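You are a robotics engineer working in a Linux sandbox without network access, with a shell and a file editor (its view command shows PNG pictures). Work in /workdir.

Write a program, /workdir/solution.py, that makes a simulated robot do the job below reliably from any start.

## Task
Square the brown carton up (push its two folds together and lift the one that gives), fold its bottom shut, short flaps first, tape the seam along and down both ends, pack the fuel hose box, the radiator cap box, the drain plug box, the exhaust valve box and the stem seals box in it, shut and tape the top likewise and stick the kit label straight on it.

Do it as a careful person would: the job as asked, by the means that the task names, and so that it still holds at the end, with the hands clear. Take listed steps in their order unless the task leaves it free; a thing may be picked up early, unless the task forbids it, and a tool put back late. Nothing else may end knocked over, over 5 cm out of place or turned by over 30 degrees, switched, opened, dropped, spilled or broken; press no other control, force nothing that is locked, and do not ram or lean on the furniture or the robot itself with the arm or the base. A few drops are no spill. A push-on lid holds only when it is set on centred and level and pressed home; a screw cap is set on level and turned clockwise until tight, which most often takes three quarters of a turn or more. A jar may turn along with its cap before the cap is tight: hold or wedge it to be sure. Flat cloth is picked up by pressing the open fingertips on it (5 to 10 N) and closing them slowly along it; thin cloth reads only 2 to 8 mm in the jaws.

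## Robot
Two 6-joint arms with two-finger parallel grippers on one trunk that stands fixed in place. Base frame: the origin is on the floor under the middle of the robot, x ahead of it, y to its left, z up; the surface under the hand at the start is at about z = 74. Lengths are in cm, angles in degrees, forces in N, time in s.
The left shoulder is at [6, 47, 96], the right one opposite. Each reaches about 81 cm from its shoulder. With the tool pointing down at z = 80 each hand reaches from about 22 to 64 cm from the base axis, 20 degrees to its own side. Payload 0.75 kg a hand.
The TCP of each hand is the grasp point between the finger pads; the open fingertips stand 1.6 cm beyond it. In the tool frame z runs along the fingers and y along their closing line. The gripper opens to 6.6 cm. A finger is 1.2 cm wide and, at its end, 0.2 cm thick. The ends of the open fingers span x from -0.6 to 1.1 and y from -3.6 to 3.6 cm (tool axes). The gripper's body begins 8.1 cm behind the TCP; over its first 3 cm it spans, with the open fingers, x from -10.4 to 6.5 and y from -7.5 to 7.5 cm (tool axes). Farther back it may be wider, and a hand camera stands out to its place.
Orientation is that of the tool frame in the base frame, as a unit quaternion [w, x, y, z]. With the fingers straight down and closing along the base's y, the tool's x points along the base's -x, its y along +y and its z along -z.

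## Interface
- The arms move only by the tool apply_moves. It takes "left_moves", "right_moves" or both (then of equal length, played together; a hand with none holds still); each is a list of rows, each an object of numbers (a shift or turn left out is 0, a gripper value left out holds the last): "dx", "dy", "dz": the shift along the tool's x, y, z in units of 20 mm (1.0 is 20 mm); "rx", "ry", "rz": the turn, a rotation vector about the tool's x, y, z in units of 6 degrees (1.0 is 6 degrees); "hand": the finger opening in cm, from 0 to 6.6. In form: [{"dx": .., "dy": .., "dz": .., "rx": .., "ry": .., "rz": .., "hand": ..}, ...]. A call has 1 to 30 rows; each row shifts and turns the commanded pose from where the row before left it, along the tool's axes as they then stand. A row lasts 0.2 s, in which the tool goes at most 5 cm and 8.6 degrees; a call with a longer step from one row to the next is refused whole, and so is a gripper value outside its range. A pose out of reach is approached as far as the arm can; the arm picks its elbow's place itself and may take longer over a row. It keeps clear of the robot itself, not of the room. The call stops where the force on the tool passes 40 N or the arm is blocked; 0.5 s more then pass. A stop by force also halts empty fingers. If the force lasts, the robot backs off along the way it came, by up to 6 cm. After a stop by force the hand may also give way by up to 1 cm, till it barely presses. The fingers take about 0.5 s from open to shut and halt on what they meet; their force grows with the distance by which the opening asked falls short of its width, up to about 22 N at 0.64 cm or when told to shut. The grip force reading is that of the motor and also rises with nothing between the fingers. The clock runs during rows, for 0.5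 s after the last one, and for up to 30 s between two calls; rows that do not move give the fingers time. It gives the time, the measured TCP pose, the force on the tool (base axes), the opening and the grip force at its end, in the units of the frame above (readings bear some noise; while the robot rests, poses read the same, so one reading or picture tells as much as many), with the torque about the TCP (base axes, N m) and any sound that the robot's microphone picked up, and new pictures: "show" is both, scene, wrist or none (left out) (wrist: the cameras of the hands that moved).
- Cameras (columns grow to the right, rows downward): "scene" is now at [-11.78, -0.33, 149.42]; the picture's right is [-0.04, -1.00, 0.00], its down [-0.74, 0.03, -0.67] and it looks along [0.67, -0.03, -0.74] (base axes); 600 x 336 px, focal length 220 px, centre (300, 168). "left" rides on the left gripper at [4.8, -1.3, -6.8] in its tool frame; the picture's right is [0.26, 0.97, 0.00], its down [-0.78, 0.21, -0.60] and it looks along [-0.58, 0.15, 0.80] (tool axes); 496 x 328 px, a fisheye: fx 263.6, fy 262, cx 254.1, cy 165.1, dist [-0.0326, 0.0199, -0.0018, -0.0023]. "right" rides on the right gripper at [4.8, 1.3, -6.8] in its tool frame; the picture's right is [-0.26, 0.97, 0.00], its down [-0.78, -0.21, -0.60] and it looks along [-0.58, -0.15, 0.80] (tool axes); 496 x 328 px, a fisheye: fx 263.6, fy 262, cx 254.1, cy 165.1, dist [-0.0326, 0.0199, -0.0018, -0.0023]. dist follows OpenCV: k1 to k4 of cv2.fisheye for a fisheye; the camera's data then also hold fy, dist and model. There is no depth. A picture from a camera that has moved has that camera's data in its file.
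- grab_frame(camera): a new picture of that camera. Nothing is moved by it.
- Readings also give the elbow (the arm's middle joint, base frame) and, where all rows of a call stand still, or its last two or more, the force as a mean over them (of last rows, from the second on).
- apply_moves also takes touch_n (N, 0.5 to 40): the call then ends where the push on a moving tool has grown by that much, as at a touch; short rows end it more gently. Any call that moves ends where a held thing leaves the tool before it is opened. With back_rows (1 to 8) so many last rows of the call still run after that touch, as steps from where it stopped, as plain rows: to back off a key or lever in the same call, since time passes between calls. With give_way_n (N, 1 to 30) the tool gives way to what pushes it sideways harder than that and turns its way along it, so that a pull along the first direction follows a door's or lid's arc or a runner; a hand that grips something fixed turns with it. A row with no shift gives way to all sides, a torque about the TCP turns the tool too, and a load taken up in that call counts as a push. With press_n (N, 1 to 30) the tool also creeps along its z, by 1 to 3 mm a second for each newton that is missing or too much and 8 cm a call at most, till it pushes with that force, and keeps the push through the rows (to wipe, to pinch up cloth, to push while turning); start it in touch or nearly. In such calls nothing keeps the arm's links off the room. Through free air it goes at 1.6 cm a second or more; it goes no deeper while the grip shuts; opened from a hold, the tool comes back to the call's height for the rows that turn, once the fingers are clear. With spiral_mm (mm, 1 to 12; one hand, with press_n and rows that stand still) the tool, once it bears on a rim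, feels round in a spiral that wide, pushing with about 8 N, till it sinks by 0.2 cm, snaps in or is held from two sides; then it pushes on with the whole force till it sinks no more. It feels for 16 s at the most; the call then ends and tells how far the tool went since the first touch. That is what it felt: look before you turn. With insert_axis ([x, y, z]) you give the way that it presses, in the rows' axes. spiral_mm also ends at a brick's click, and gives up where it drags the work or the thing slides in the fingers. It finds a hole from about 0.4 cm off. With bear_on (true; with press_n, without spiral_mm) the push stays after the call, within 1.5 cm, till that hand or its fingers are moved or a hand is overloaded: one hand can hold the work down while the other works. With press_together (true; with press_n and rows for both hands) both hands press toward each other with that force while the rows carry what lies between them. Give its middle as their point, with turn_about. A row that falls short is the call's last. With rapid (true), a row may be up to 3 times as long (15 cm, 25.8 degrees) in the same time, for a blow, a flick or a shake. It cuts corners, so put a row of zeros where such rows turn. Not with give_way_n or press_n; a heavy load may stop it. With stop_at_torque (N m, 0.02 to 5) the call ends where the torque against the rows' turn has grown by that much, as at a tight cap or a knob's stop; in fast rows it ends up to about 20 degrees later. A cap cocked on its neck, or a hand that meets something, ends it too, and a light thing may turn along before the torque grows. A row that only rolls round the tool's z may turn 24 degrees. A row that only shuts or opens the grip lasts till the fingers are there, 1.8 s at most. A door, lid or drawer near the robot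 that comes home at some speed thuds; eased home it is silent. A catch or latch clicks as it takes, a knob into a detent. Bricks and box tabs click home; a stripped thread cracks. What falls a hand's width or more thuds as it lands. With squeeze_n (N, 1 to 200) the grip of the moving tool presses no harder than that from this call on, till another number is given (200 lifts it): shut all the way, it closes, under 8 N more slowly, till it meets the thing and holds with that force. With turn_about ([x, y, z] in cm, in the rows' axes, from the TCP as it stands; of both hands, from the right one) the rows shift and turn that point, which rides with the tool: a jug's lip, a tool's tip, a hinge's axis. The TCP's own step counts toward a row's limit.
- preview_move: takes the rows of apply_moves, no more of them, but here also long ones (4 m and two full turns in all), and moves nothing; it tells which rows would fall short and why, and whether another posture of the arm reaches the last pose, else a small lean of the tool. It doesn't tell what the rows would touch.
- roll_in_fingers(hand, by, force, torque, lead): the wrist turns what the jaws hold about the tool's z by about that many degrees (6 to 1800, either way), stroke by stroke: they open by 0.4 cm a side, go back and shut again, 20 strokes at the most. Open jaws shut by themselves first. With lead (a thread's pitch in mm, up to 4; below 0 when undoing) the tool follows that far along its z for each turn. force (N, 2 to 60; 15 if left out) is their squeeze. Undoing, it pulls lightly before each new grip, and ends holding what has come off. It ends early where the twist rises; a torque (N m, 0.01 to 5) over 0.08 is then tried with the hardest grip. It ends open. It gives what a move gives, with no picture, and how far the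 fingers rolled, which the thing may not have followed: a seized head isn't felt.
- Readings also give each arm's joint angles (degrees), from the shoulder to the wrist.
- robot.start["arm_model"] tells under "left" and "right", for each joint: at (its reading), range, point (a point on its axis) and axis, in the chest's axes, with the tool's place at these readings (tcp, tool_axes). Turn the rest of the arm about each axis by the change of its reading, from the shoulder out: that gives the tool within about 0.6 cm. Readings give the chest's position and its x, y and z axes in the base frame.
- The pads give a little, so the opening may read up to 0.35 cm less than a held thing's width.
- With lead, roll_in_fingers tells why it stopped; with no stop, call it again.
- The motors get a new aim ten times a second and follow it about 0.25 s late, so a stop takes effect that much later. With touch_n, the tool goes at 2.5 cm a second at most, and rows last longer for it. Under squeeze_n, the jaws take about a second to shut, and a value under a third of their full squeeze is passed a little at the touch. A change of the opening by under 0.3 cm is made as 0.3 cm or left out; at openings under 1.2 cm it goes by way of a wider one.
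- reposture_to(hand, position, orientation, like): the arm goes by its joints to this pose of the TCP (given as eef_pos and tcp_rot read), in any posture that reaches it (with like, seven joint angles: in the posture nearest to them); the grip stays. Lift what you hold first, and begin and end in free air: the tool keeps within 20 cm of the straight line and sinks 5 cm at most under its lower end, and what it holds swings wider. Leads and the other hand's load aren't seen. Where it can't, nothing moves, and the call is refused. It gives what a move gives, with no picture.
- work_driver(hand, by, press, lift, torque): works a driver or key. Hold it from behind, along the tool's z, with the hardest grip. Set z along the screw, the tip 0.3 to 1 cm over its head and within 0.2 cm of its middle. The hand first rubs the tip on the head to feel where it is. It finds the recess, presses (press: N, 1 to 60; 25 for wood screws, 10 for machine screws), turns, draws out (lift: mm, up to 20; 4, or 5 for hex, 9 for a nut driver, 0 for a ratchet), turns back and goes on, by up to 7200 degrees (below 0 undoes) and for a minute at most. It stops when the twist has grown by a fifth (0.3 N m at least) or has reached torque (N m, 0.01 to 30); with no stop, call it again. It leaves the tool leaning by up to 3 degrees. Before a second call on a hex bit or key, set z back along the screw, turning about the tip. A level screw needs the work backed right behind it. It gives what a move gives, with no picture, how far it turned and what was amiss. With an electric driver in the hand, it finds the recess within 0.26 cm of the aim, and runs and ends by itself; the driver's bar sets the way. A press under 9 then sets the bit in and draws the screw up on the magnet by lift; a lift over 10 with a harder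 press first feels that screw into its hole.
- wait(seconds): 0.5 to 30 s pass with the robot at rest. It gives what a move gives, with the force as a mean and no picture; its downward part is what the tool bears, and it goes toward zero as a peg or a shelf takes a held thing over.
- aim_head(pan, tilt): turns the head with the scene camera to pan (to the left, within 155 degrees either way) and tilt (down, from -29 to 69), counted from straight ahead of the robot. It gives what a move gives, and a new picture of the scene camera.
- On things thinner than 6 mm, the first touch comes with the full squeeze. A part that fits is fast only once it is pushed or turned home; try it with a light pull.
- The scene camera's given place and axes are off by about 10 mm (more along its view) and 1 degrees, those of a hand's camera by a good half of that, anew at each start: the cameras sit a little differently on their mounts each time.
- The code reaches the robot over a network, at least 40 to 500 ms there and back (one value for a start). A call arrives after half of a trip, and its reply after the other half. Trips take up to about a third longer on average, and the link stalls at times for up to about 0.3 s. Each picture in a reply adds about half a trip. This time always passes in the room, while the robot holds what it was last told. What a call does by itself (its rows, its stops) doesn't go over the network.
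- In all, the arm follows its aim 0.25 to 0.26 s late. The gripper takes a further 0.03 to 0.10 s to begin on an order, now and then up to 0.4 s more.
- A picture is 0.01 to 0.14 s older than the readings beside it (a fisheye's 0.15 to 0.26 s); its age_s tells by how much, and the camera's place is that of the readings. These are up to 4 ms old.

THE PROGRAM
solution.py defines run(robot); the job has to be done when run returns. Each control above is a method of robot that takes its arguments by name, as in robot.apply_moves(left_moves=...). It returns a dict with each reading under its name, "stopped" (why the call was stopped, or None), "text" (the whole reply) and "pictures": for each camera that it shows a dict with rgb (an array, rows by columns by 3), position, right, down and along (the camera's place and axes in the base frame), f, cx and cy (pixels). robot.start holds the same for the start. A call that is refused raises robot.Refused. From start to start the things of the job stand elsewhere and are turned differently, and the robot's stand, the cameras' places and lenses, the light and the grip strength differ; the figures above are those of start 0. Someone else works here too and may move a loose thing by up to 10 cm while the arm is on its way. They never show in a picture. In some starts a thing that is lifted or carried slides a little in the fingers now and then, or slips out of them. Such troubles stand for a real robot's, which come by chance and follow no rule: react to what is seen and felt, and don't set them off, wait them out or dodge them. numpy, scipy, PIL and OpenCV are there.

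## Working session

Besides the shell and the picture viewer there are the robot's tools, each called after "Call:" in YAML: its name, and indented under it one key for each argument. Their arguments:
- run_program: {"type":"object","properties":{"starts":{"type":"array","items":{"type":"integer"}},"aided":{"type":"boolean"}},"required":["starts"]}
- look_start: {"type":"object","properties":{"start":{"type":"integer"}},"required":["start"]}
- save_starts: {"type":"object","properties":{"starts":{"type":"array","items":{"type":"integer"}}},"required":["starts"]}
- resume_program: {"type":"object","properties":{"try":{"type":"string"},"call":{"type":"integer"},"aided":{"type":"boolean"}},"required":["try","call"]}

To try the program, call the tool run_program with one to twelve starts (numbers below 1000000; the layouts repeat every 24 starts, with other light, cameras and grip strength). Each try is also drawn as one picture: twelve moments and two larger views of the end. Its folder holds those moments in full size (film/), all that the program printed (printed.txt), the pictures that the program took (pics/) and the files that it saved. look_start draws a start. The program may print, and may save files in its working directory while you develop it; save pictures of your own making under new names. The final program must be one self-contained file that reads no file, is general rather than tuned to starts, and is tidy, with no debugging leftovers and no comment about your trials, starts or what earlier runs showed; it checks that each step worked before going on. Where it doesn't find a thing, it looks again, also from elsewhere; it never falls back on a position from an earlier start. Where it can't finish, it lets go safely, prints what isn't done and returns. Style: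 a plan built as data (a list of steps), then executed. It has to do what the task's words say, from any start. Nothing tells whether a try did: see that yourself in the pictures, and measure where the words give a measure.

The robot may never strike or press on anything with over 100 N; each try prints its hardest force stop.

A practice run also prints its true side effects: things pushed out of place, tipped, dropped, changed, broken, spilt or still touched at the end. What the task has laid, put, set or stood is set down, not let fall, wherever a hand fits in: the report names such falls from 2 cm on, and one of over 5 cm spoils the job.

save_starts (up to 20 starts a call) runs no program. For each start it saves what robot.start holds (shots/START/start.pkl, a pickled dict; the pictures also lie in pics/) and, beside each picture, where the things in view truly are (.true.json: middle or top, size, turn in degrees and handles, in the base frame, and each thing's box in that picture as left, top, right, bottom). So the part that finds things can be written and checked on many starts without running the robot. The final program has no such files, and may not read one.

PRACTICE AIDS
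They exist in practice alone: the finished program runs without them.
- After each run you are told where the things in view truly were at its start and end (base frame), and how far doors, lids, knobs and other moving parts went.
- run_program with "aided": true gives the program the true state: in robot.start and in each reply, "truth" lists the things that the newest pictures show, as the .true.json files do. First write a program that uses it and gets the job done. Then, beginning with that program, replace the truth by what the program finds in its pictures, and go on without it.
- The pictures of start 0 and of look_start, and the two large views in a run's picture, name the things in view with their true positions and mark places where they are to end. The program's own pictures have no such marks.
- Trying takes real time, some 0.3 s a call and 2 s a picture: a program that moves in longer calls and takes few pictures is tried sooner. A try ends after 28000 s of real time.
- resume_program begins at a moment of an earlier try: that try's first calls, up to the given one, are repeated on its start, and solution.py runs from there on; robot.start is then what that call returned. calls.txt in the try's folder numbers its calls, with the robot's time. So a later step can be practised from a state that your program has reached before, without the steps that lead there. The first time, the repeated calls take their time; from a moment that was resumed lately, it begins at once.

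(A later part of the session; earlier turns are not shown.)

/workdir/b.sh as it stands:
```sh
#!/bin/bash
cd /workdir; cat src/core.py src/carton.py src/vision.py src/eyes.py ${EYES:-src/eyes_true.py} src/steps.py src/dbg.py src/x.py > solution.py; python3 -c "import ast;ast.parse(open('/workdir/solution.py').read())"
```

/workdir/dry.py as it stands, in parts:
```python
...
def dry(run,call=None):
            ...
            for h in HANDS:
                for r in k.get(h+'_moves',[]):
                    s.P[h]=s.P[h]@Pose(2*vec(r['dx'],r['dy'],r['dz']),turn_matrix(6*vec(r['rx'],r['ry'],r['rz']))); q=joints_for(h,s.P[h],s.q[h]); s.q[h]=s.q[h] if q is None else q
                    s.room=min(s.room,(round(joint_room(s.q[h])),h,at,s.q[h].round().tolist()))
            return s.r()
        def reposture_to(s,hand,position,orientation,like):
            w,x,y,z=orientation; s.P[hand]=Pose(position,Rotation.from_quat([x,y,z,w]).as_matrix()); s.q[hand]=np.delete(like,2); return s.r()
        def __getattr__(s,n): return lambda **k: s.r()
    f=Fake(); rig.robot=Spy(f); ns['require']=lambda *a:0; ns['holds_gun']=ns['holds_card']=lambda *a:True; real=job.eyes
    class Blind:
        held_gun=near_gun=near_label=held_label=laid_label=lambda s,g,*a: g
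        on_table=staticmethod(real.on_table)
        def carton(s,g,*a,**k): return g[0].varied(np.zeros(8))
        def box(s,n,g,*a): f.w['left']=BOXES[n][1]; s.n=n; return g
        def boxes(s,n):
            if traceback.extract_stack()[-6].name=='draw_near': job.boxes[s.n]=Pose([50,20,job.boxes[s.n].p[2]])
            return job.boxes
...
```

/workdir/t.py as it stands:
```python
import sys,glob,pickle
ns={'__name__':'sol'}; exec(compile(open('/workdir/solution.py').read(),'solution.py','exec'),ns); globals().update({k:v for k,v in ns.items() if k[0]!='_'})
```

```bash
cd /workdir && cat src/dbg.py src/eyes_true.py; cat sum.sh show.sh
```

```text
from scipy.optimize import least_squares
import pickle, glob, os, sys, types, copy, traceback
np.set_printoptions(precision=1, suppress=True, linewidth=200)
KNOWN = ('stopped','text','clock','truth','pictures','chest position','chest axes','head pan, tilt','stops so far')
def rep(g, tag, hands=HANDS):
    print(tag, end=' ')
    for h in ([hands] if isinstance(hands,str) else hands):
        print(f'{h[0]} e', g.lag(h).round(1), 'F', g.force(h).round().astype(int), 'w%.1f' % g.opening(h), end='  ')
    print(g.heard, g.reply['stopped'] or '')
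def truth(g):
    return {n.replace('brown carton ', ''): t for n, t in g.robot.truth.items()}
def snap(g, *cams):
    for c in cams or ('scene',): g.robot.grab_frame(camera=c)
def _key(r): return (r['clock'], tuple(r['left_eef_pos']), tuple(r['right_eef_pos']))
class Spy:
    def __init__(s, robot):
        s._r = robot; s.start = s.last = robot.start; s.Refused = robot.Refused; s.n = 0; s.job = None; s.step = 0
        s.truth = {t['name']: t for t in robot.start.get('truth', [])}
    def __reduce__(s): return (int, ())
    def dump(s):
        with open('state3.pkl', 'ab') as f: pickle.dump((_key(s.last), s.n, s.step, s.truth, pickle.dumps(s.job)), f)
    def __getattr__(s, name):
        f = getattr(s._r, name)
        def call(**kw):
            was = s.last; r = f(**kw); s.n += 1
            if 'left_eef_pos' in r: s.last = r
            PICS.update(r.get('pictures') or {})
            if r.get('stopped') and not ('left the tool' in r['stopped'] and 'fold_short_flaps' in [l.name for l in traceback.extract_stack()]):
                print('   !! stop at call', s.n, r['stopped'][11:75])
                if 'blocked' in r['stopped']:
                    h = 'left' if 'left hand' in r['stopped'] else 'right'; n = int(re.search(r'row (\d+)', r['stopped'])[1])
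                    if len(kw[h + '_moves']) < 30:
                        P = s.job.rig.sent[h]; L = [P.p]
                        for w in kw[h + '_moves'][::-1]: P = P @ Pose(2 * vec(w['dx'], w['dy'], w['dz']), turn_matrix(6 * vec(w['rx'], w['ry'], w['rz']))).inv(); L.insert(0, P.p)
                        print('     cmd', *L[max(0, n - 4):n + 1], 'was', was[h + '_eef_pos'], 'is', r[h + '_eef_pos'], r[h + '_force'], round(r['clock'] - was['clock'], 1))
            if 'short' in r.get('text', ''): print('   !! short at call', s.n, [l[-110:] for l in r['text'].split('\n') if 'short' in l])
            new = {t['name']: t for t in r.get('truth', [])}
            if sum('carton' in n for n in new) >= 4: s.truth = {n: t for n, t in s.truth.items() if 'carton' not in n}
            s.truth.update(new)
            return r
        return call
def mark(job, name=''):
    spy = job.rig.robot; spy.dump(); print(f'@{spy.n} t{spy.last["clock"]:.0f} {name}')
def states(fn):
    with open(fn, 'rb') as f:
        while True:
            try: yield pickle.load(f)
            except EOFError: break
def picklable():
    m = types.ModuleType('sol'); m.__dict__.update(globals()); sys.modules['sol'] = m
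    for v in list(globals().values()):
        if isinstance(v, type) and v.__module__ == Spy.__module__ and v is not Spy: v.__module__ = 'sol'
def run(robot):
    picklable()
    spy = Spy(robot); job = None
    if robot.start['clock'] > 0:
        k = _key(robot.start); best = None
        for fn in sorted(glob.glob('../*/state3.pkl'))[::-1][:400]:
            for e in states(fn):
                d = abs(e[0][0] - k[0]) * 0.01 + np.abs(np.array(e[0][1:]) - np.array(k[1:])).sum()
                if best is None or d < best[0] - 1e-9: best = (d, e, fn)
            if best and best[0] < 1e-6: break
        print('resumed', best[0], best[1][1:3], best[2])
        _, spy.n, spy.step, spy.truth, blob = best[1]; job = pickle.loads(blob); job.rig.robot = spy
    spy.job = job = job or Job(spy)
    if JUMP: spy.step = [f[0].startswith(JUMP) for f in FLAT].index(True)
    fails = {}
    def where(e): return ' '.join(f'{l.name}:{l.lineno}' for l in traceback.extract_tb(e.__traceback__) if l.name not in ('run', 'require', 'move', 'call', '_traced', '_traced2', '_command'))
    try:
        while spy.step < len(FLAT) and not FLAT[spy.step][0].startswith(UNTIL):
            name, first, action, *args = FLAT[spy.step]
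            try: action(job, *args); spy.step += 1; mark(job, name)
            except (Trouble, spy.Refused) as e:
                print('TROUBLE', where(e), str(e)[:110]); fails[first] = fails.get(first, 0) + 1
                part = PLAN[int(name.split()[0])]; done = False
                for _ in range(2):
                    try: withdraw(job); done = bool(part.done and part.done(job)); break
                    except (Trouble, spy.Refused) as e: print('TROUBLE', where(e), str(e)[:110])
                spy.step = first + done * len(part.steps); mark(job, 'withdrawn')
                if not done and fails[first] >= TRIES: print('GAVE UP'); return
        extra(job); print('DONE')
    except Exception: print('CRASH', traceback.format_exc()[-900:])
    finally: print('END call', spy.n, ' ' * 3000)
FLAT = []; TRIES = 3
for _i, (_, _steps, _) in enumerate(PLAN): FLAT += [(f'{_i} {s[0].__name__}' + ''.join(' ' + a for a in s[1:] if isinstance(a, str)), len(FLAT), *s) for s in _steps]

def true_carton(g):
    T = truth(g) if not isinstance(g, dict) else g
    sq = [T[w + ' wall']['now'] if w != 'back' else 180 - T['back wall']['now'] for w in WALLS if w + ' wall' in T]
    fl = {(w, e): T[f'{w} {e} flap']['now'] for w in WALLS for e in ENDS if f'{w} {e} flap' in T}
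    c = Carton(Pose(), sq[0] if sq else 90, fl); A = []; B = []
    if 'brown carton' in T: A.append(c.wall('front')[0]); B.append(T['brown carton']['centre'])
    for w in WALLS:
        if w + ' wall' in T: A.append(c.wall(w)[0]); B.append(T[w + ' wall']['centre'])
    for (w, e) in fl:
        h, al, d, _ = c.flap(w, e); t = T[f'{w} {e} flap']
        A += [h, h + d * FLAP / 2]; B += [t['pivot'], t['centre']]
    if len(A) < 4: return None
    A = np.array(A); B = np.array(B)
    R = Rotation.align_vectors(B - B.mean(0), A - A.mean(0))[0].as_matrix()
    c.pose = Pose(B.mean(0) - R @ A.mean(0), R); c.res = np.abs(c.pose @ A - B).max(); c.seen = fl; c.sq_seen = bool(sq)
    return c
def cstr(c):
    seen = getattr(c, 'seen', c.flaps)
    f = lambda e: ' '.join(f'{w[0]}{c.flaps[w, e]:.0f}' for w in WALLS if (w, e) in seen and abs(c.flaps[w, e]) > 2)
    return f'p {c.pose.p} yaw {heading(c.pose.R[:,0]):.0f} tilt {np.degrees(np.arccos(np.clip(c.pose.R[2,2],-1,1))):.0f} sq {c.square:.0f} B[{f("bottom")}] T[{f("top")}]'
def tr(g, *names):
    snap(g); T = truth(g); c = true_carton(g)
    s = cstr(c) if c else 'no carton'
    for n in names:
        if n in T: s += f' | {n[:8]} ' + ' '.join(str(v) for k, v in T[n].items() if k in ('centre', 'yaw', 'tilt'))
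    print('     T:', s)
def true_gun(g, guess):
    t=truth(g).get('red tape gun')
    if not t: return None
    def f(x):
        P=Pose(guess.p+x[:3],turn_matrix(x[3:])@guess.R)
        m=-P.R[:,1]
        return np.r_[P@[5,14.1,0]-t['centre'],P@[3.3,23.4,0]-t['handles'][0],0.1*wrap(heading(m)-t['yaw'])*np.hypot(*m[:2]),0.1*(np.degrees(np.arccos(min(1,P.R[2,2])))-t['tilt']),x[3:]*0.002]
    x=least_squares(f,np.zeros(6)+.01).x
    return Pose(guess.p+x[:3],turn_matrix(x[3:])@guess.R)
def true_pose(g, name):
    t = truth(g).get(name)
    return t and Pose(t['centre'], rot(Z, t['yaw']))
def record(g, kind, arg, *cams):
    pics = {c: g.robot.grab_frame(camera=c)['pictures'][c] for c in cams}
    who = [l.name for l in traceback.extract_stack()]; who = who[who.index('run') + 1]
    with open('rec.pkl', 'ab') as f:
        pickle.dump(dict(kind=kind, who=who, n=g.robot.n, arg=arg, pics=pics, truth=truth(g), reply={k: v for k, v in g.reply.items() if k not in ('pictures', 'truth')}), f)
def merged_carton(g, guess):
    c = true_carton(g); seen = dict.fromkeys(c.flaps, np.nan) | c.seen
    c = Carton(c.pose, c.square, seen).carried(Pose()); guess = min(np.atleast_1d(guess), key=lambda o: o.pose.gap(c.pose)[1])
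    c.flaps = {k: guess.flaps[k] if np.isnan(v) else v for k, v in c.flaps.items()}
    return c
UNTIL = 'zzz'; JUMP = ''
def extra(job): pass
TRACE = {}
_move = Rig.move
LEANS = []
def _traced(s, paths, **k):
    try: return _traced2(s, paths, **k)
    finally:
        if LEANS and max(l for h, l in LEANS) > 25: print('   lean', max(LEANS, key=lambda e: e[1]), [f'{l.name}:{l.lineno}' for l in traceback.extract_stack()][-2], file=sys.__stdout__ if 'dry' in sys.argv[0] else None)
        LEANS.clear()
        names = [l.name for l in traceback.extract_stack()]
        if 'tape_seam' in names:
            HEARD.append(s.heard.replace('heard:', '').replace('rip', 'r').replace('snap', 'S').replace(',', '').replace(' ', ''))
            if k.get('speed') == 1.6 and abs((deck(s.robot.job.carton).inv() @ s.aim['right'] @ s.robot.job.hold.inv()).p[0]) > 6 or k.get('speed') == 7 and 'S' in HEARD[-1]: print('  tape', ''.join(HEARD), true_roller(s) * (k['speed'] < 7)); HEARD.clear()
        elif s.heard or max(max(np.linalg.norm(s.lag(h)) / LOUD, np.linalg.norm(s.force(h)) / 32) for h in paths) > 0.9: rep(s, '  ' + [f'{l.name}:{l.lineno}' for l in traceback.extract_stack() if l.name not in ('press', '_pressed', 'grip', 'approach', 'roll', 'lower', 'brace')][-2], list(paths))
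HEARD = []; LOUD = 3.3
def true_roller(s):
    if not getattr(s.robot, 'truth', None): return ''
    snap(s); Q = deck(true_carton(s)).inv() @ true_gun(s, s.pose('right') @ s.robot.job.hold.inv())
    return '(%.1f,%.1f,%.1f,%.0f lag %.1f)' % (*Q.p, heading((Q.R[2, 1], Q.R[0, 1])), np.linalg.norm(s.lag('right')))
_press = Rig.press
def _pressed(s, *a):
    depth = _press(s, *a)
    if traceback.extract_stack()[-2].name == 'stroke': HEARD.append(f' d{depth:.1f}{true_roller(s)} ')
    return depth
Rig.press = _pressed
def _traced2(s, paths, **k):
    who = [l.name for l in traceback.extract_stack() if l.name in TRACE]
    if not who or k.get('rest'): return _move(s, paths, **k)
    every = TRACE[who[-1]]; paths = {h: p if isinstance(p, list) else [p] for h, p in paths.items()}
    for i in range(0, max(map(len, paths.values())), every):
        part = {h: p[i:i + every] for h, p in paths.items() if len(p) > i}
        ok = _move(s, part, **k); hd = s.heard; snap(s); c = true_carton(s)
        print(f'#{s.robot.n}', ' '.join(f'{h[0]}{s.lag(h).round(1)}' for h in part), hd, watch(s, c))
    return True
Rig.move = _traced
def watch(g, c):
    job = g.robot.job
    if g.load['right'] and hasattr(job, 'hold') and c:
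        P = true_gun(g, g.pose('right') @ job.hold.inv()); Q = deck(c).inv() @ P
        return f'roller {Q.p} lean {heading((Q.R[2,1], Q.R[0,1])):.0f} c {c.pose.p[:2]} ' + cstr(c).split(' sq ')[1]
    return cstr(c) if c else ''


RealEyes = Eyes
def cerr(c, t):
    if c.pose.gap(t.pose)[1] > 120:
        o = dict(zip(WALLS, WALLS[2:] + WALLS[:2])); c = Carton(c.pose @ Pose(R=rot(Z, 180)), c.square, {(o[w], e): a for (w, e), a in c.flaps.items()})
    d = np.r_[c.pose.p - t.pose.p, c.pose.gap(t.pose)[1], (c.square - t.square) * t.sq_seen, [c.flaps[w, t.end] - t.seen.get((w, t.end), c.flaps[w, t.end]) for w in WALLS]]
    if min(c.upper('long')) > 70: d[[6, 8]] = 0
    return d
def perr(P, T, per=180): return None if P is None or T is None else np.r_[P.p - T.p, wrap(heading(P.R[:, 0]) - heading(T.R[:, 0]), per)]
def judge(e, kind, a, res):
    g = e.rig; m = np.round(e.match, 2) if hasattr(e, 'match') else ''
    def say(name, P, T, tol=0.7):
        d = perr(P, T)
        if P is None or d is not None and (abs(d) > [tol, tol, tol, 6 * tol]).any(): print('   EYE', kind, name[:9], d, m)
    if kind == 'carton':
        t = true_carton(g)
        if t and res:
            d = cerr(res, t); print('     T:', cstr(t), f'EYE {d} {m}' if (abs(d) > [.9, .9, .9, 3, 4, 22, 22, 22, 22]).any() else '')
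    if kind == 'taped' and res < 1: print('   taped', a[2], round(res, 2))
    if kind == 'boxes':
        for n in a[0]: say(n, (res or {}).get(n), true_pose(g, n), 1.5)
    if kind == 'box': say(a[0], res, true_pose(g, a[0]))
    if kind in ('gun', 'near_gun'): say('', res, res and true_gun(g, res), 1)
    if kind in ('label', 'near_label', 'laid_label', 'held_label'): say('', res, true_pose(g, 'kit label'))
    if kind == 'laid_label': P = a[0].inv() @ true_pose(g, 'kit label'); print('label off', P.p, round(heading(P.R[:, 0])), m)
    if kind == 'held_gun':
        G = g.pose('right') @ res.inv(); P = true_gun(g, G); top = deck(true_carton(g)).inv()
        if abs(top.R @ (G.p - P.p)).max() > 0.9: print('  gun at', top @ P.p, 'eye', top.R @ (G.p - P.p), 'hold', res.p, round(-heading(-res.R[1:, 2])), m)
def _watch(kind):
    f = getattr(Eyes, kind)
    def g(e, *a):
        if not isinstance(e.rig.robot, Spy) or PICS.get('busy'): return f(e, *a)
        PICS.clear(); PICS['busy'] = 1; res = None; arg = copy.deepcopy(a) if kind != 'calibrate' else None
        if kind == 'calibrate':
            raw = [(n, q, dict(f=v.focal[0], fy=v.focal[1], cx=v.centre[0] + .5, cy=v.centre[1] + .5, dist=v.dist, rgb=v.rgb.astype(np.uint8)), v.pose) for n, q, v in a[0]]
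        try: res = f(e, *a)
        finally:
            del PICS['busy']; who = [l.name for l in traceback.extract_stack()]; who = who[who.index('run') + 1]
            if kind == 'calibrate': arg = raw, e.grey, e.mount, e.rig.zero, e.table
            with open('rec.pkl', 'ab') as fh:
                pickle.dump(dict(kind=kind, who=who, n=e.rig.robot.n, args=arg, res=res, pics=dict(PICS), truth=truth(e.rig), reply={k: v for k, v in e.rig.reply.items() if k not in ('pictures', 'truth')}), fh)
        if e.rig.robot.truth:
            try:
                if kind == 'calibrate': print('cal %.2f' % e.match, res.pose.p - true_carton(e.rig).pose.p)
                judge(e, kind, a, res)
            except Exception as x: print('judge', x)
        return res
    setattr(Eyes, kind, g)
PICS = {}
for _k in list(vars(Eyes)):
    if _k[0] != '_' and _k not in ('view', 'on_table'): _watch(_k)
#!/bin/bash
# sum.sh [RUN]: troubles and the last mark of each try
cd /workdir; N=${1:-$(ls runs | tail -1 | cut -d_ -f1)}
for R in $(ls -dv runs/${N}_*); do echo "== ${R:5} $(grep '^@' $R/printed.txt | grep -v withdrawn | tail -1)"; grep -E "^TROUBLE|^Trouble|^Not done|^The job|CRASH|DONE|Error|!! |label off${2:+|$2}" $R/printed.txt | sed 's/  */ /g; s/; the comm.*//; s/a move was stopped.*//; s/the force on the tool passed its limit at/F/' | cut -c1-130 | head -${L:-8}; done
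#!/bin/bash
# show.sh [n pictures] [cols] [grep]: print the last run(s) and make a montage of the last pictures of each
N=$(ls runs | tail -1 | cut -d_ -f1)
for R in runs/${N}_*; do echo "== $R"; cut -c1-170 $R/printed.txt | sed 's/ *$//; s/  */ /g; s/\[ /[/g' | grep -v '^$' | grep -v '^END\|^resumed' | grep -E "${3:-.}" | tail -${L:-45}; done
python3 - "$N" "${1:-8}" "${2:-4}" <<'PY'
import sys,glob
from PIL import Image,ImageDraw
n,cols=int(sys.argv[2]),int(sys.argv[3]); ims=[]
for R in sorted(glob.glob(f'runs/{sys.argv[1]}_*')):
  for f in sorted(glob.glob(R+'/pics/*.png'))[-n:] if n else []:
    im=Image.open(f).convert('RGB')
    im=im.crop((160,40,440,225)).resize((400,264),Image.LANCZOS) if 'scene' in f else im.rotate(180).resize((400,264),Image.LANCZOS)
    ImageDraw.Draw(im).text((3,3),f[5:],fill=(255,255,0)); ims.append(im)
if ims:
    W=Image.new('RGB',(400*min(cols,len(ims)),264*((len(ims)+cols-1)//cols)))
    for i,im in enumerate(ims): W.paste(im,((i%cols)*400,(i//cols)*264))
    W.save('v/a.png')
PY
```

```bash
cd /workdir && sed -i 's/f=Fake(); rig.robot=Spy(f);/f=Fake(); rig.robot=Spy(f); rig.robot.job=job; job.taken_at=None;/' dry.py && ./b.sh && H=142 ./dry.py 107_start7
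```

```text
dry ok 107_start7 882
```

```bash
cd /workdir && cat src/core.py
```

```text
import re
from collections import namedtuple
from functools import partial
from itertools import product

import numpy as np
import cv2
from scipy import ndimage
from scipy.spatial import ConvexHull
from scipy.spatial.transform import Rotation

X, Y, Z = np.eye(3)
TABLE = 74.0
HANDS = ('left', 'right')
CAMERAS = ('scene', *HANDS)


class Trouble(Exception):
    """A step did not work."""


def require(fact, complaint):
    if not fact:
        raise Trouble(complaint)


# ---------------------------------------------------------------- geometry

def vec(*v):
    return np.array(v, float)


def unit(v):
    v = np.asarray(v, float)
    return v / np.linalg.norm(v, axis=-1, keepdims=True)


def sin(deg):
    return np.sin(np.radians(deg))


def cos(deg):
    return np.cos(np.radians(deg))


def heading(v):
    return np.degrees(np.arctan2(v[1], v[0]))


def wrap(deg, period=360):
    return (deg + period / 2) % period - period / 2


def rot(axis, deg):
    return Rotation.from_rotvec(unit(axis) * np.radians(deg)).as_matrix()


def turn_vector(R):
    return np.degrees(Rotation.from_matrix(R).as_rotvec())


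def turn_matrix(v):
    return Rotation.from_rotvec(np.radians(v)).as_matrix()


def frame(z, x=None, y=None):
    """The rotation with this z axis whose x (or y) axis is nearest to the one given."""
    z = unit(z)
    if x is None:
        x = np.cross(y, z)
    x = unit(np.asarray(x, float) - z * np.dot(x, z))
    return np.column_stack([x, np.cross(z, x), z])


class Pose:
    """A rigid transform: pose @ pose composes, pose @ points maps points."""

    def __init__(self, p=(0, 0, 0), R=np.eye(3)):
        self.p, self.R = np.array(p, float), np.array(R, float)

    def __matmul__(self, other):
        if isinstance(other, Pose):
            return Pose(self.p + self.R @ other.p, self.R @ other.R)
        return np.asarray(other, float) @ self.R.T + self.p

    def __add__(self, shift):
        return Pose(self.p + shift, self.R)

    def inv(self):
        return Pose(-self.R.T @ self.p, self.R.T)

    def back(self, distance):
        return self + -distance * self.R[:, 2]

    def turned(self, axis, deg, about=None):
        about = self.p if about is None else np.asarray(about, float)
        R = rot(axis, deg)
        return Pose(about + R @ (self.p - about), R @ self.R)

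    def toward(self, other, share):
        turn = turn_vector(self.R.T @ other.R)
        return Pose(self.p + share * (other.p - self.p), self.R @ turn_matrix(share * turn))

    def gap(self, other):
        return np.linalg.norm(self.p - other.p), np.linalg.norm(turn_vector(self.R.T @ other.R))


DOWN = frame(-Z, x=-X)
TIP = 1.6


def tip_at(point, R):
    """The TCP pose that has the fingertips at this point."""
    return Pose(point, R).back(TIP)


# ---------------------------------------------------------------- arms

SHOULDER = {'left': vec(6, 47, 96), 'right': vec(6, -47, 96)}
MIRROR = {'left': -1, 'right': 1}
UPPER_ARM, FOREARM, WRIST_TO_TCP, CRANK = 30.585, 30.0, 19.98, 11.227
JOINT_RANGE = np.array([[-175, 175], [-104, 70], [16, 178], [-175, 175], [-105, 126], [-175, 175]], float)


def joints_for(hand, pose, near=None):
    """The six joint angles for a TCP pose (wrist posture nearest to `near`), or None."""
    wrist = pose.back(WRIST_TO_TCP).p - SHOULDER[hand]
    d = np.linalg.norm(wrist)
    if not 8 < d < UPPER_ARM + FOREARM:
        return None
    swing = heading(wrist)
    lean = heading((wrist[2], np.hypot(*wrist[:2])))
    upper = lean - CRANK - np.degrees(np.arccos((UPPER_ARM**2 + d * d - FOREARM**2) / (2 * UPPER_ARM * d)))
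    fore = lean + np.degrees(np.arccos((FOREARM**2 + d * d - UPPER_ARM**2) / (2 * FOREARM * d)))
    M = (rot(Z, swing) @ rot(Y, fore)).T @ pose.R
    roll, bend, spin = heading(M[:, 2]), np.degrees(np.arccos(np.clip(M[2, 2], -1, 1))), heading((-M[2, 0], M[2, 1]))
    m = MIRROR[hand]
    q = vec(m * swing, upper, fore - upper, m * roll, bend, m * spin)
    if near is not None and abs(wrap(q[3] - near[3])) > 90:
        q[3:] = wrap(q[3] + 180), -bend, wrap(q[5] + 180)
    if near is not None:
        q[[3, 5]] = near[[3, 5]] + wrap(q[[3, 5]] - near[[3, 5]])
    return q


def pose_for(hand, q):
    """The TCP pose at these joint angles."""
    m = MIRROR[hand]
    swing = rot(Z, m * q[0])
    fore = swing @ rot(Y, q[1] + q[2])
    wrist = SHOULDER[hand] + UPPER_ARM * swing @ rot(Y, q[1] + CRANK) @ Z + FOREARM * fore @ Z
    return Pose(wrist, fore @ rot(Z, m * q[3]) @ rot(Y, q[4]) @ rot(Z, m * q[5])).back(-WRIST_TO_TCP)


def swing(hand, start, goal, steps=12):
    """The poses on the way from start to goal when all joints turn evenly."""
    a, b = (joints_for(hand, within_reach(hand, pose)) for pose in (start, goal))
    if a is None or b is None:
        raise Trouble(f'the {hand} hand cannot reach {np.round(goal.p)}')
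    return [pose_for(hand, a + (b - a) * (i + 1) / steps) for i in range(steps)]


def within_reach(hand, pose):
    """The pose, leant about the fingertips as far as it takes to keep the elbow bent."""
    tips = pose.back(-TIP).p
    for lean in range(35):
        leant = pose.turned(np.cross(pose.R[:, 2], tips - SHOULDER[hand]), lean, tips)
        if np.linalg.norm(leant.back(WRIST_TO_TCP).p - SHOULDER[hand]) < 59.5 and joints_for(hand, leant)[1] < 66:
            if lean: LEANS.append((hand, lean))
            return leant
    return pose


def joint_room(q):
    """How many degrees the joints stay off their nearest limit."""
    return -99.0 if q is None else float(min((q - JOINT_RANGE[:, 0]).min(), (JOINT_RANGE[:, 1] - q).min()))


def in_step(paths, shift, turn):
    """Cuts the hands' paths into equally many short steps; wide turns go the way that suits the wrist's joints."""
    steps = {hand: [] for hand in paths}
    for leg in range(1, max(map(len, paths.values()))):
        ends = {hand: (path[min(leg, len(path)) - 1], path[min(leg, len(path) - 1)]) for hand, path in paths.items()}
        count = max(1, int(np.ceil((np.array([a.gap(b) for a, b in ends.values()]) / (shift, turn)).max() - 1e-6)))
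        for hand, (a, b) in ends.items():
            line = [a.toward(b, (i + 1) / count) for i in range(count)]
            turns = swing(hand, a, b, count) if a.gap(b)[1] > 25 else line
            steps[hand] += [Pose(at.p, turned.R) for at, turned in zip(line, turns)]
    return steps


def sag_and_friction(hand, q, load):
    """Per joint, in degrees: how far gravity bends it off its command, and how far friction holds it back."""
    m = MIRROR[hand]
    fore = rot(Z, m * q[0]) @ rot(Y, q[1] + q[2])
    tool = pose_for(hand, q).R[:, 2]
    levers = vec(sin(q[1] + CRANK), sin(q[1] + q[2]), tool @ rot(Z, m * q[0]) @ X)
    shoulder = levers @ (vec(1.13, 0.68, 0.29) + load * vec(0.29, 0.29, 0.19))
    elbow = levers @ (vec(0, 0.44, 0) + load * vec(0, 0.29, 0.19))
    droop = np.cross(Z, tool)
    sag = vec(0, shoulder, elbow, 0.4 * m * droop @ fore[:, 2], 0.13 * droop @ fore @ rot(Z, m * q[3]) @ Y, 0)
    return sag, vec(0.15, 0.35 + 0.48 * abs(shoulder), 0.1 + 0.8 * abs(elbow), 0.15, 0.15, 0.15)


class Rig:
    """The robot, driven by absolute poses; the commands lead the soft joints by their sag and friction."""

    def __init__(self, robot):
        self.robot, self.reply = robot, robot.start
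        self.load = dict.fromkeys(HANDS, 0.0)
        self.zero = {hand: np.zeros(6) for hand in HANDS}
        self.heard = ''
        self.aim = {hand: self.pose(hand) for hand in HANDS}
        self.sent = dict(self.aim)
        self.lead = {hand: np.zeros(6) for hand in HANDS}

    def rebase(self):
        """Commands both hands anew to where they stand."""
        for hand in HANDS:
            try:
                self.anchor(hand, self.pose(hand), self.joints(hand))
            except self.robot.Refused:
                self.aim[hand], self.sent[hand] = self.pose(hand), self.correction(hand).inv() @ self.pose(hand)

    def correction(self, hand):
        """The motion from where the motors read the hand to where it is."""
        return pose_for(hand, self.joints(hand)) @ pose_for(hand, self.joints(hand) - self.zero[hand]).inv()

    def pose(self, hand):
        w, x, y, z = self.reply[hand + '_tcp_rot']
        return self.correction(hand) @ Pose(self.reply[hand + '_eef_pos'], Rotation.from_quat([x, y, z, w]).as_matrix())

    def joints(self, hand):
        return np.delete(self.reply[hand + '_joint angles'], 2) + self.zero[hand]

    def force(self, hand):
        return np.array(self.reply[hand + '_force'])

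    def opening(self, hand):
        return self.reply[hand + '_gripper_width']

    def lag(self, hand):
        """By how much something holds the hand back from its aim."""
        return self.pose(hand).p - self.aim[hand].p

    def anchor(self, hand, pose, near=None):
        """Goes to a pose in free air by an absolute command, from which later rows count."""
        q = joints_for(hand, pose, near) - self.zero[hand]
        sent = pose_for(hand, q - sag_and_friction(hand, q, self.load[hand])[0])
        x, y, z, w = Rotation.from_matrix(sent.R).as_quat()
        self.reply = self.robot.reposture_to(hand=hand, position=sent.p.tolist(), orientation=[w, x, y, z],
                                             like=np.insert(q, 2, 0).tolist())
        self.aim[hand], self.sent[hand], self.lead[hand] = pose, sent, np.zeros(6)

    def _command(self, hand, track):
        """The commands that make the hand follow a track of poses."""
        q, commands = joints_for(hand, self.aim[hand], self.joints(hand)), []
        for pose in track:
            before, q = q, joints_for(hand, pose, q)
            if joint_room(q) < 2:
                raise Trouble(f'the {hand} hand cannot reach {np.round(pose.p)} {q}')
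            sag, friction = sag_and_friction(hand, q, self.load[hand])
            self.lead[hand] = np.clip(self.lead[hand] + (q - before) / 0.25, -1, 1)
            commands.append(pose_for(hand, q - self.zero[hand] - sag + friction * self.lead[hand]))
        return commands

    def move(self, paths, speed=15.0, spin=35.0, grip=None, rest=0, **options):
        """Leads each hand of `paths` through its poses, in step."""
        paths = {hand: [self.aim[hand]] + [within_reach(hand, pose) for pose in np.atleast_1d(path)] for hand, path in paths.items()}
        tracks = in_step(paths, 0.2 * speed, 0.2 * spin)
        commands = in_step({hand: [self.sent[hand]] + self._command(hand, tracks[hand]) for hand in paths}, 4.8, 8.3)
        rows = {}
        for hand, poses in commands.items():
            poses = [self.sent[hand]] + poses + poses[-1:] * rest
            rows[hand] = [self._row(a.inv() @ b, (grip or {}).get(hand)) for a, b in zip(poses, poses[1:])]
            self.aim[hand], self.sent[hand] = paths[hand][-1], poses[-1]
        self.heard, openings = '', {hand: self.opening(hand) for hand in paths}
        for first in range(0, len(poses) - 1, 30):
            self.reply = self.robot.apply_moves(**{hand + '_moves': rows[hand][first:first + 30] for hand in rows}, **options)
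            self.heard += ' '.join(line for line in self.reply['text'].splitlines() if line.startswith('heard'))
            stop = self.reply['stopped'] or ('out of reach' if 'out of reach' in self.reply['text'] else '')
            if stop:
                aims = dict(self.aim)
                self.rebase()
                if 'left the tool' in stop:
                    require(grip or all(self.opening(hand) > max(0.1, openings[hand] / 2) for hand in paths), 'the held thing slipped out')
                else:
                    near = all(self.aim[hand].gap(aims[hand])[0] < 5 for hand in paths)
                    require('blocked' in stop and near and speed > 1.5, f'a move was stopped: {stop}')
                    speed = 1.5
                done = (first + int(re.search(r'row (\d+)', stop)[1])) / len(poses)
                onward = {hand: track[int(done * len(track)):] for hand, track in tracks.items()}
                return self.move(aims | onward, speed=speed, spin=spin, grip=grip, rest=rest, **options)

    def press(self, poses, depth, limit, strain):
        """Moves the hands to poses(depth), deeper and deeper till they are held back by `strain`; returns the depth."""
        while True:
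            self.move(poses(depth), speed=4)
            held = np.mean([self.lag(hand) @ (pose.p - poses(depth + 1)[hand].p) for hand, pose in poses(depth).items()])
            if held > strain - 0.15 or depth >= limit:
                return depth
            depth = min(limit, depth + strain + 0.15 - max(held, 0))

    def lower(self, hand, pose, doubt):
        """Sets a held thing down at a pose, or where it meets something up to `doubt` higher."""
        self.press(lambda depth: {hand: pose + -depth * Z}, -doubt, 0, 0.7)

    @staticmethod
    def _row(step, opening):
        row = dict(zip(('dx', 'dy', 'dz', 'rx', 'ry', 'rz'), map(float, [*step.p / 2, *turn_vector(step.R) / 6])))
        return row if opening is None else {**row, 'hand': float(opening)}

    def grip(self, openings, **options):
        self.move({hand: self.aim[hand] for hand in openings}, grip=openings, rest=1, **options)
```

```bash
cd /workdir && cat src/eyes.py
```

```text
# ---------------------------------------------------------------- seeing the things

CARDBOARD, RED_OR_TAPE = Stuff(partial(tint, 34, 9, 0.26)), Stuff(partial(tint, 16, 22, 0.5), True)
GUN_RED, PAPER = Stuff(partial(tint, 0, 9, 0.3), True), Stuff(partial(whiteness, 0.9), True)
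BOX_STUFF = {'fuel hose box': Stuff(partial(tint, 140, 25, 0.2)), 'radiator cap box': Stuff(partial(tint, 213, 15, 0.3)),
             'drain plug box': Stuff(partial(tint, 47, 5, 0.4)), 'stem seals box': Stuff(partial(tint, 3, 8, 0.3)),
             'exhaust valve box': Stuff(partial(whiteness, 1.1))}
LEVEL, CLOSE = (1.5, 1.5, 0.15, 0.3, 0.3, 8), (24, 12, 6, 3, 2, 2)
HANDLE, HUB = block((2.05, 13.35, 2.55), Pose([3.3, 23.35, 0])), Pose([5.8, 10.5, 0])
GUN = np.vstack([HANDLE, drum(3.75, 0.2, HUB + 2.45 * Z)])
LOADED_GUN = np.vstack([HANDLE, drum(5.3, 4.9, HUB), block((11.6, 0.05, 4.8), Pose([3.8, 2.65, 0], rot(Z, 31)))])
LABEL = block((7.6, 11.4, 0.05))


def box_shape(name):
    """What stands out from the table: of the white box only its top."""
    length, width, height = BOXES[name]
    return block((length, width, 0.1), Pose(height / 2 * Z)) if name == 'exhaust valve box' else block(BOXES[name])


class Eyes:
    """The three cameras, and what they show of the things."""

    def __init__(self, rig):
        self.rig = rig
        self.mount = dict.fromkeys(CAMERAS, Pose())
        self.grey = dict.fromkeys(CAMERAS, 1)

    def view(self, camera='scene'):
        picture = self.rig.robot.grab_frame(camera=camera)['pictures'][camera]
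        pose = Pose(picture['position'], frame(picture['along'], x=picture['right'])) @ self.mount[camera]
        return View(picture, self.rig.correction(camera) @ pose if camera in HANDS else pose, self.grey[camera])

    def calibrate(self, shots):
        """Finds the joints' zeros and the cameras' mounts from shots (camera, joints, view) of the flat carton."""
        for camera in CAMERAS:
            views = [view for name, _, view in shots if name == camera]
            rgb = np.vstack([view.at(grid((30, 60), (-35, 50), TABLE, 2)) for view in views])
            plain = rgb[np.ptp(rgb, axis=1) < 0.17 * rgb.max(1)]
            self.grey[camera] = np.median(plain[plain[:, 1] > 0.6 * np.percentile(plain[:, 1], 85)], axis=0)
            for view in views:
                view.rgb /= self.grey[camera]
        flat = lying(Pose(), 2).blocks()
        ground, _ = locate(shots[0][2], flat, CARDBOARD, grid((20, 60), (-25, 20), TABLE, 1.5), range(-40, 41, 5))

        def parts(values):
            return (ground @ slid(values), dict(zip(HANDS, values[3:15].reshape(2, 6))),
                    dict(zip(CAMERAS, map(nudge, values[15:].reshape(3, 6)))))

        def cameras(values, read=[view.pose for _, _, view in shots]):
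            _, zero, mount = parts(values)
            return [(pose if q is None else pose_for(name, q + zero[name]) @ pose_for(name, q).inv() @ pose) @ mount[name]
                    for (name, q, _), pose in zip(shots, read)]
        spread = [2, 2, 3] + 2 * [0.8, 0.5, 0.5, 2.5, 2.5, 3] + [1, 1, 1.5, 1, 1, 1] + 2 * [0.5, 0.5, 1, 0.4, 0.4, 0.4]
        values, match = fit([view for _, _, view in shots], lambda values: placed(parts(values)[0], flat), spread, CARDBOARD,
                            (25, 16, 10, 6, 4, 3, 2, 1.5, 1, 1), cameras)
        ground, self.rig.zero, self.mount = parts(values)
        self.match, self.values = match, values
        spots = grid((10, 80), (-50, 90), TABLE, 1)
        rgb = shots[0][2].at(spots).reshape(70, 140, 3)
        grey = ndimage.binary_opening((np.ptp(rgb, axis=-1) < 0.08 * rgb.max(-1)) & (rgb.min(-1) > 0.7), iterations=2)
        self.table = ConvexHull(spots[grey.ravel(), :2]).equations
        return lying(ground, 2)

    def carton(self, guesses):
        """The carton as it is, from guesses at it, the likeliest first."""
        view = self.view()

        def support(carton):
            return Outline(view, carton.blocks()).support(CARDBOARD)

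        def refined(carton):
            spread = [2, 2, 5, 0.1 if carton.square < 10 else 4 if carton.square > 80 else 10] + 4 * [12 if carton.stands else 1]
            return carton.varied(fit([view], lambda values: carton.varied(values).blocks(), spread, CARDBOARD)[0])
        options = []
        for rank, guess in enumerate(guesses):
            guess = guess.varied(np.zeros(8))
            here = Pose(guess.pose.p)
            there, _ = locate(view, placed(here.inv(), guess.blocks()), CARDBOARD, here @ grid((-12, 13), (-12, 13), 0, 1.2), range(-30, 31, 10))
            for carton in map(refined, (guess, Carton(there @ here.inv() @ guess.pose, guess.square, guess.flaps))):
                options.append((carton, support(carton) - 3 * (rank > 0)))
        carton = best(options)[0]
        for wall in WALLS * carton.stands:
            angles = [angle for angle in range(-48, 121, 8) if any(abs(angle - guess.flaps[wall, carton.end]) < 42 for guess in guesses)]
            other = max((carton.folded({wall: angle}) for angle in angles), key=support)
            if support(other) > support(carton) + 3:
                carton = refined(other)
        self.match = support(carton)
        self.view('left'), self.view('right')
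        return carton

    def boxes(self, names):
        """The poses of these boxes on the table, if the head sees them all."""
        view, found = self.view(), {}
        table = np.where(np.abs(view.rgb - 1).max(-1, keepdims=True) < 0.3, view.rgb, 1)
        view.rgb /= cv2.medianBlur((table * 128).astype(np.uint8), 41) / 128
        spots = grid((18, 76), (-30, 80), TABLE, 0.7)
        spots = spots[self.on_table(spots) > 0]
        for name in filter(names.__contains__, BOX_STUFF):
            size, colour = BOXES[name], BOX_STUFF[name].like
            stuff = Stuff(lambda rgb: 0.4 * np.minimum(colour(rgb), 1) + 0.6 * ramp(np.abs(rgb - 1).max(-1), 0.1, 0.25), True)
            near = spots + size[2] / 2 * Z
            near = near[view.at(near, cv2.blur(np.minimum(colour(view.rgb), 1), (15, 15))) > 0.06]
            guess, cover = locate(view, block(size), stuff, near, range(0, 180, 10))
            pose, match = find([view], block(size), stuff, guess, LEVEL)
            self.match = cover, match
            if match < 0.15:
                return None
            found[name] = pose
            spots = spots[(np.abs(pose.inv() @ spots) > np.divide(size, 2) + 1).any(1)]
        return found

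    def box(self, name, guess, shaded=False):
        views = [self.view('left')]
        views[0].rgb /= 0.65 if shaded else 1
        pose, self.match = best(find(views, box_shape(name), BOX_STUFF[name], guess.turned(Z, turn), LEVEL, CLOSE) for turn in (0, 30, -30, 90))
        return pose if self.match > (0.1 if shaded else 0.3) else None

    def gun(self):
        view = self.view()
        guess, _ = locate(view, GUN, GUN_RED, grid((20, 62), (-52, -8), TABLE + 2.9, 1), range(120, 241, 5))
        pose, self.match = find([view], GUN, GUN_RED, guess, LEVEL)
        return pose if self.match > 0.3 else None

    def near_gun(self, guess):
        pose, self.match = find([self.view('right')], GUN, GUN_RED, guess, LEVEL, CLOSE)
        return pose if self.match > 0.3 else None

    def held_gun(self, hold):
        """The right hand's pose in the axes of the gun that it holds, from a guess at it."""
        hand = self.rig.pose('right')
        views = [self.view('right'), self.view()]
        jaws, self.match = best(find(views, placed(hold.inv(), GUN), GUN_RED, hand @ Pose(R=rot(Y, droop)), (1, 0.3, 1, 2, 8, 2), CLOSE)
                                for droop in (0, 15, -15))
        hub, self.match = find(views[1:], placed(HUB.inv(), LOADED_GUN), RED_OR_TAPE, jaws @ hold.inv() @ HUB, (0.8, 0.8, 4, 14, 4, 4), (4, 3, 3, 2, 2, 1.5, 1))
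        return HUB @ hub.inv() @ hand

    def label(self):
        view = self.view()
        guess, _ = locate(view, LABEL, PAPER, grid((32, 76), (-62, -12), TABLE + 7.5, 0.7), range(-150, -29, 6))
        pose, self.match = find([view], LABEL, PAPER, guess, LEVEL)
        return pose if self.match > 0.4 else None

    def near_label(self, guess):
        pose, self.match = find([self.view('right')], LABEL, PAPER, guess, LEVEL, CLOSE)
        return pose if self.match > 0.2 else None

    def laid_label(self, guess):
        view, turn = self.view(), Pose(R=guess.R)
        there, _ = locate(view, placed(turn, LABEL), PAPER, guess.p + grid((-7, 7), (-7, 7), 0, 0.5), range(-30, 31, 5))
        pose, self.match = find([view], LABEL, PAPER, there @ turn, LEVEL)
        return pose if self.match > 0.25 else None

    def taped(self, camera, top, start, end):
        """The share of a stretch of the seam that is under tape; beyond the deck's ends the stretch runs down the walls."""
        run = np.arange(start, end, 0.25)
        x = np.clip(run, -LENGTH / 2 - CARD, LENGTH / 2 + CARD)
        points = np.column_stack([x, 0 * x, -np.abs(run - x)])[:, None] + np.outer(np.arange(-6, 6.1, 0.5), Y)
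        rgb = cv2.blur(self.view(camera).at(top @ points), (1, 3))
        richness = 1 - rgb[..., 2] / (rgb[..., 0] + 0.01)
        bare = np.median(richness[:, [0, 1, 2, -3, -2, -1]], axis=0).max()
        return (richness[:, [11, 13]] > bare + 0.07).all(1).mean()

    def on_table(self, points):
        """How far inside the table's edge the points lie."""
        return -(points[:, :2] @ self.table[:, :2].T + self.table[:, 2]).max(1)
```

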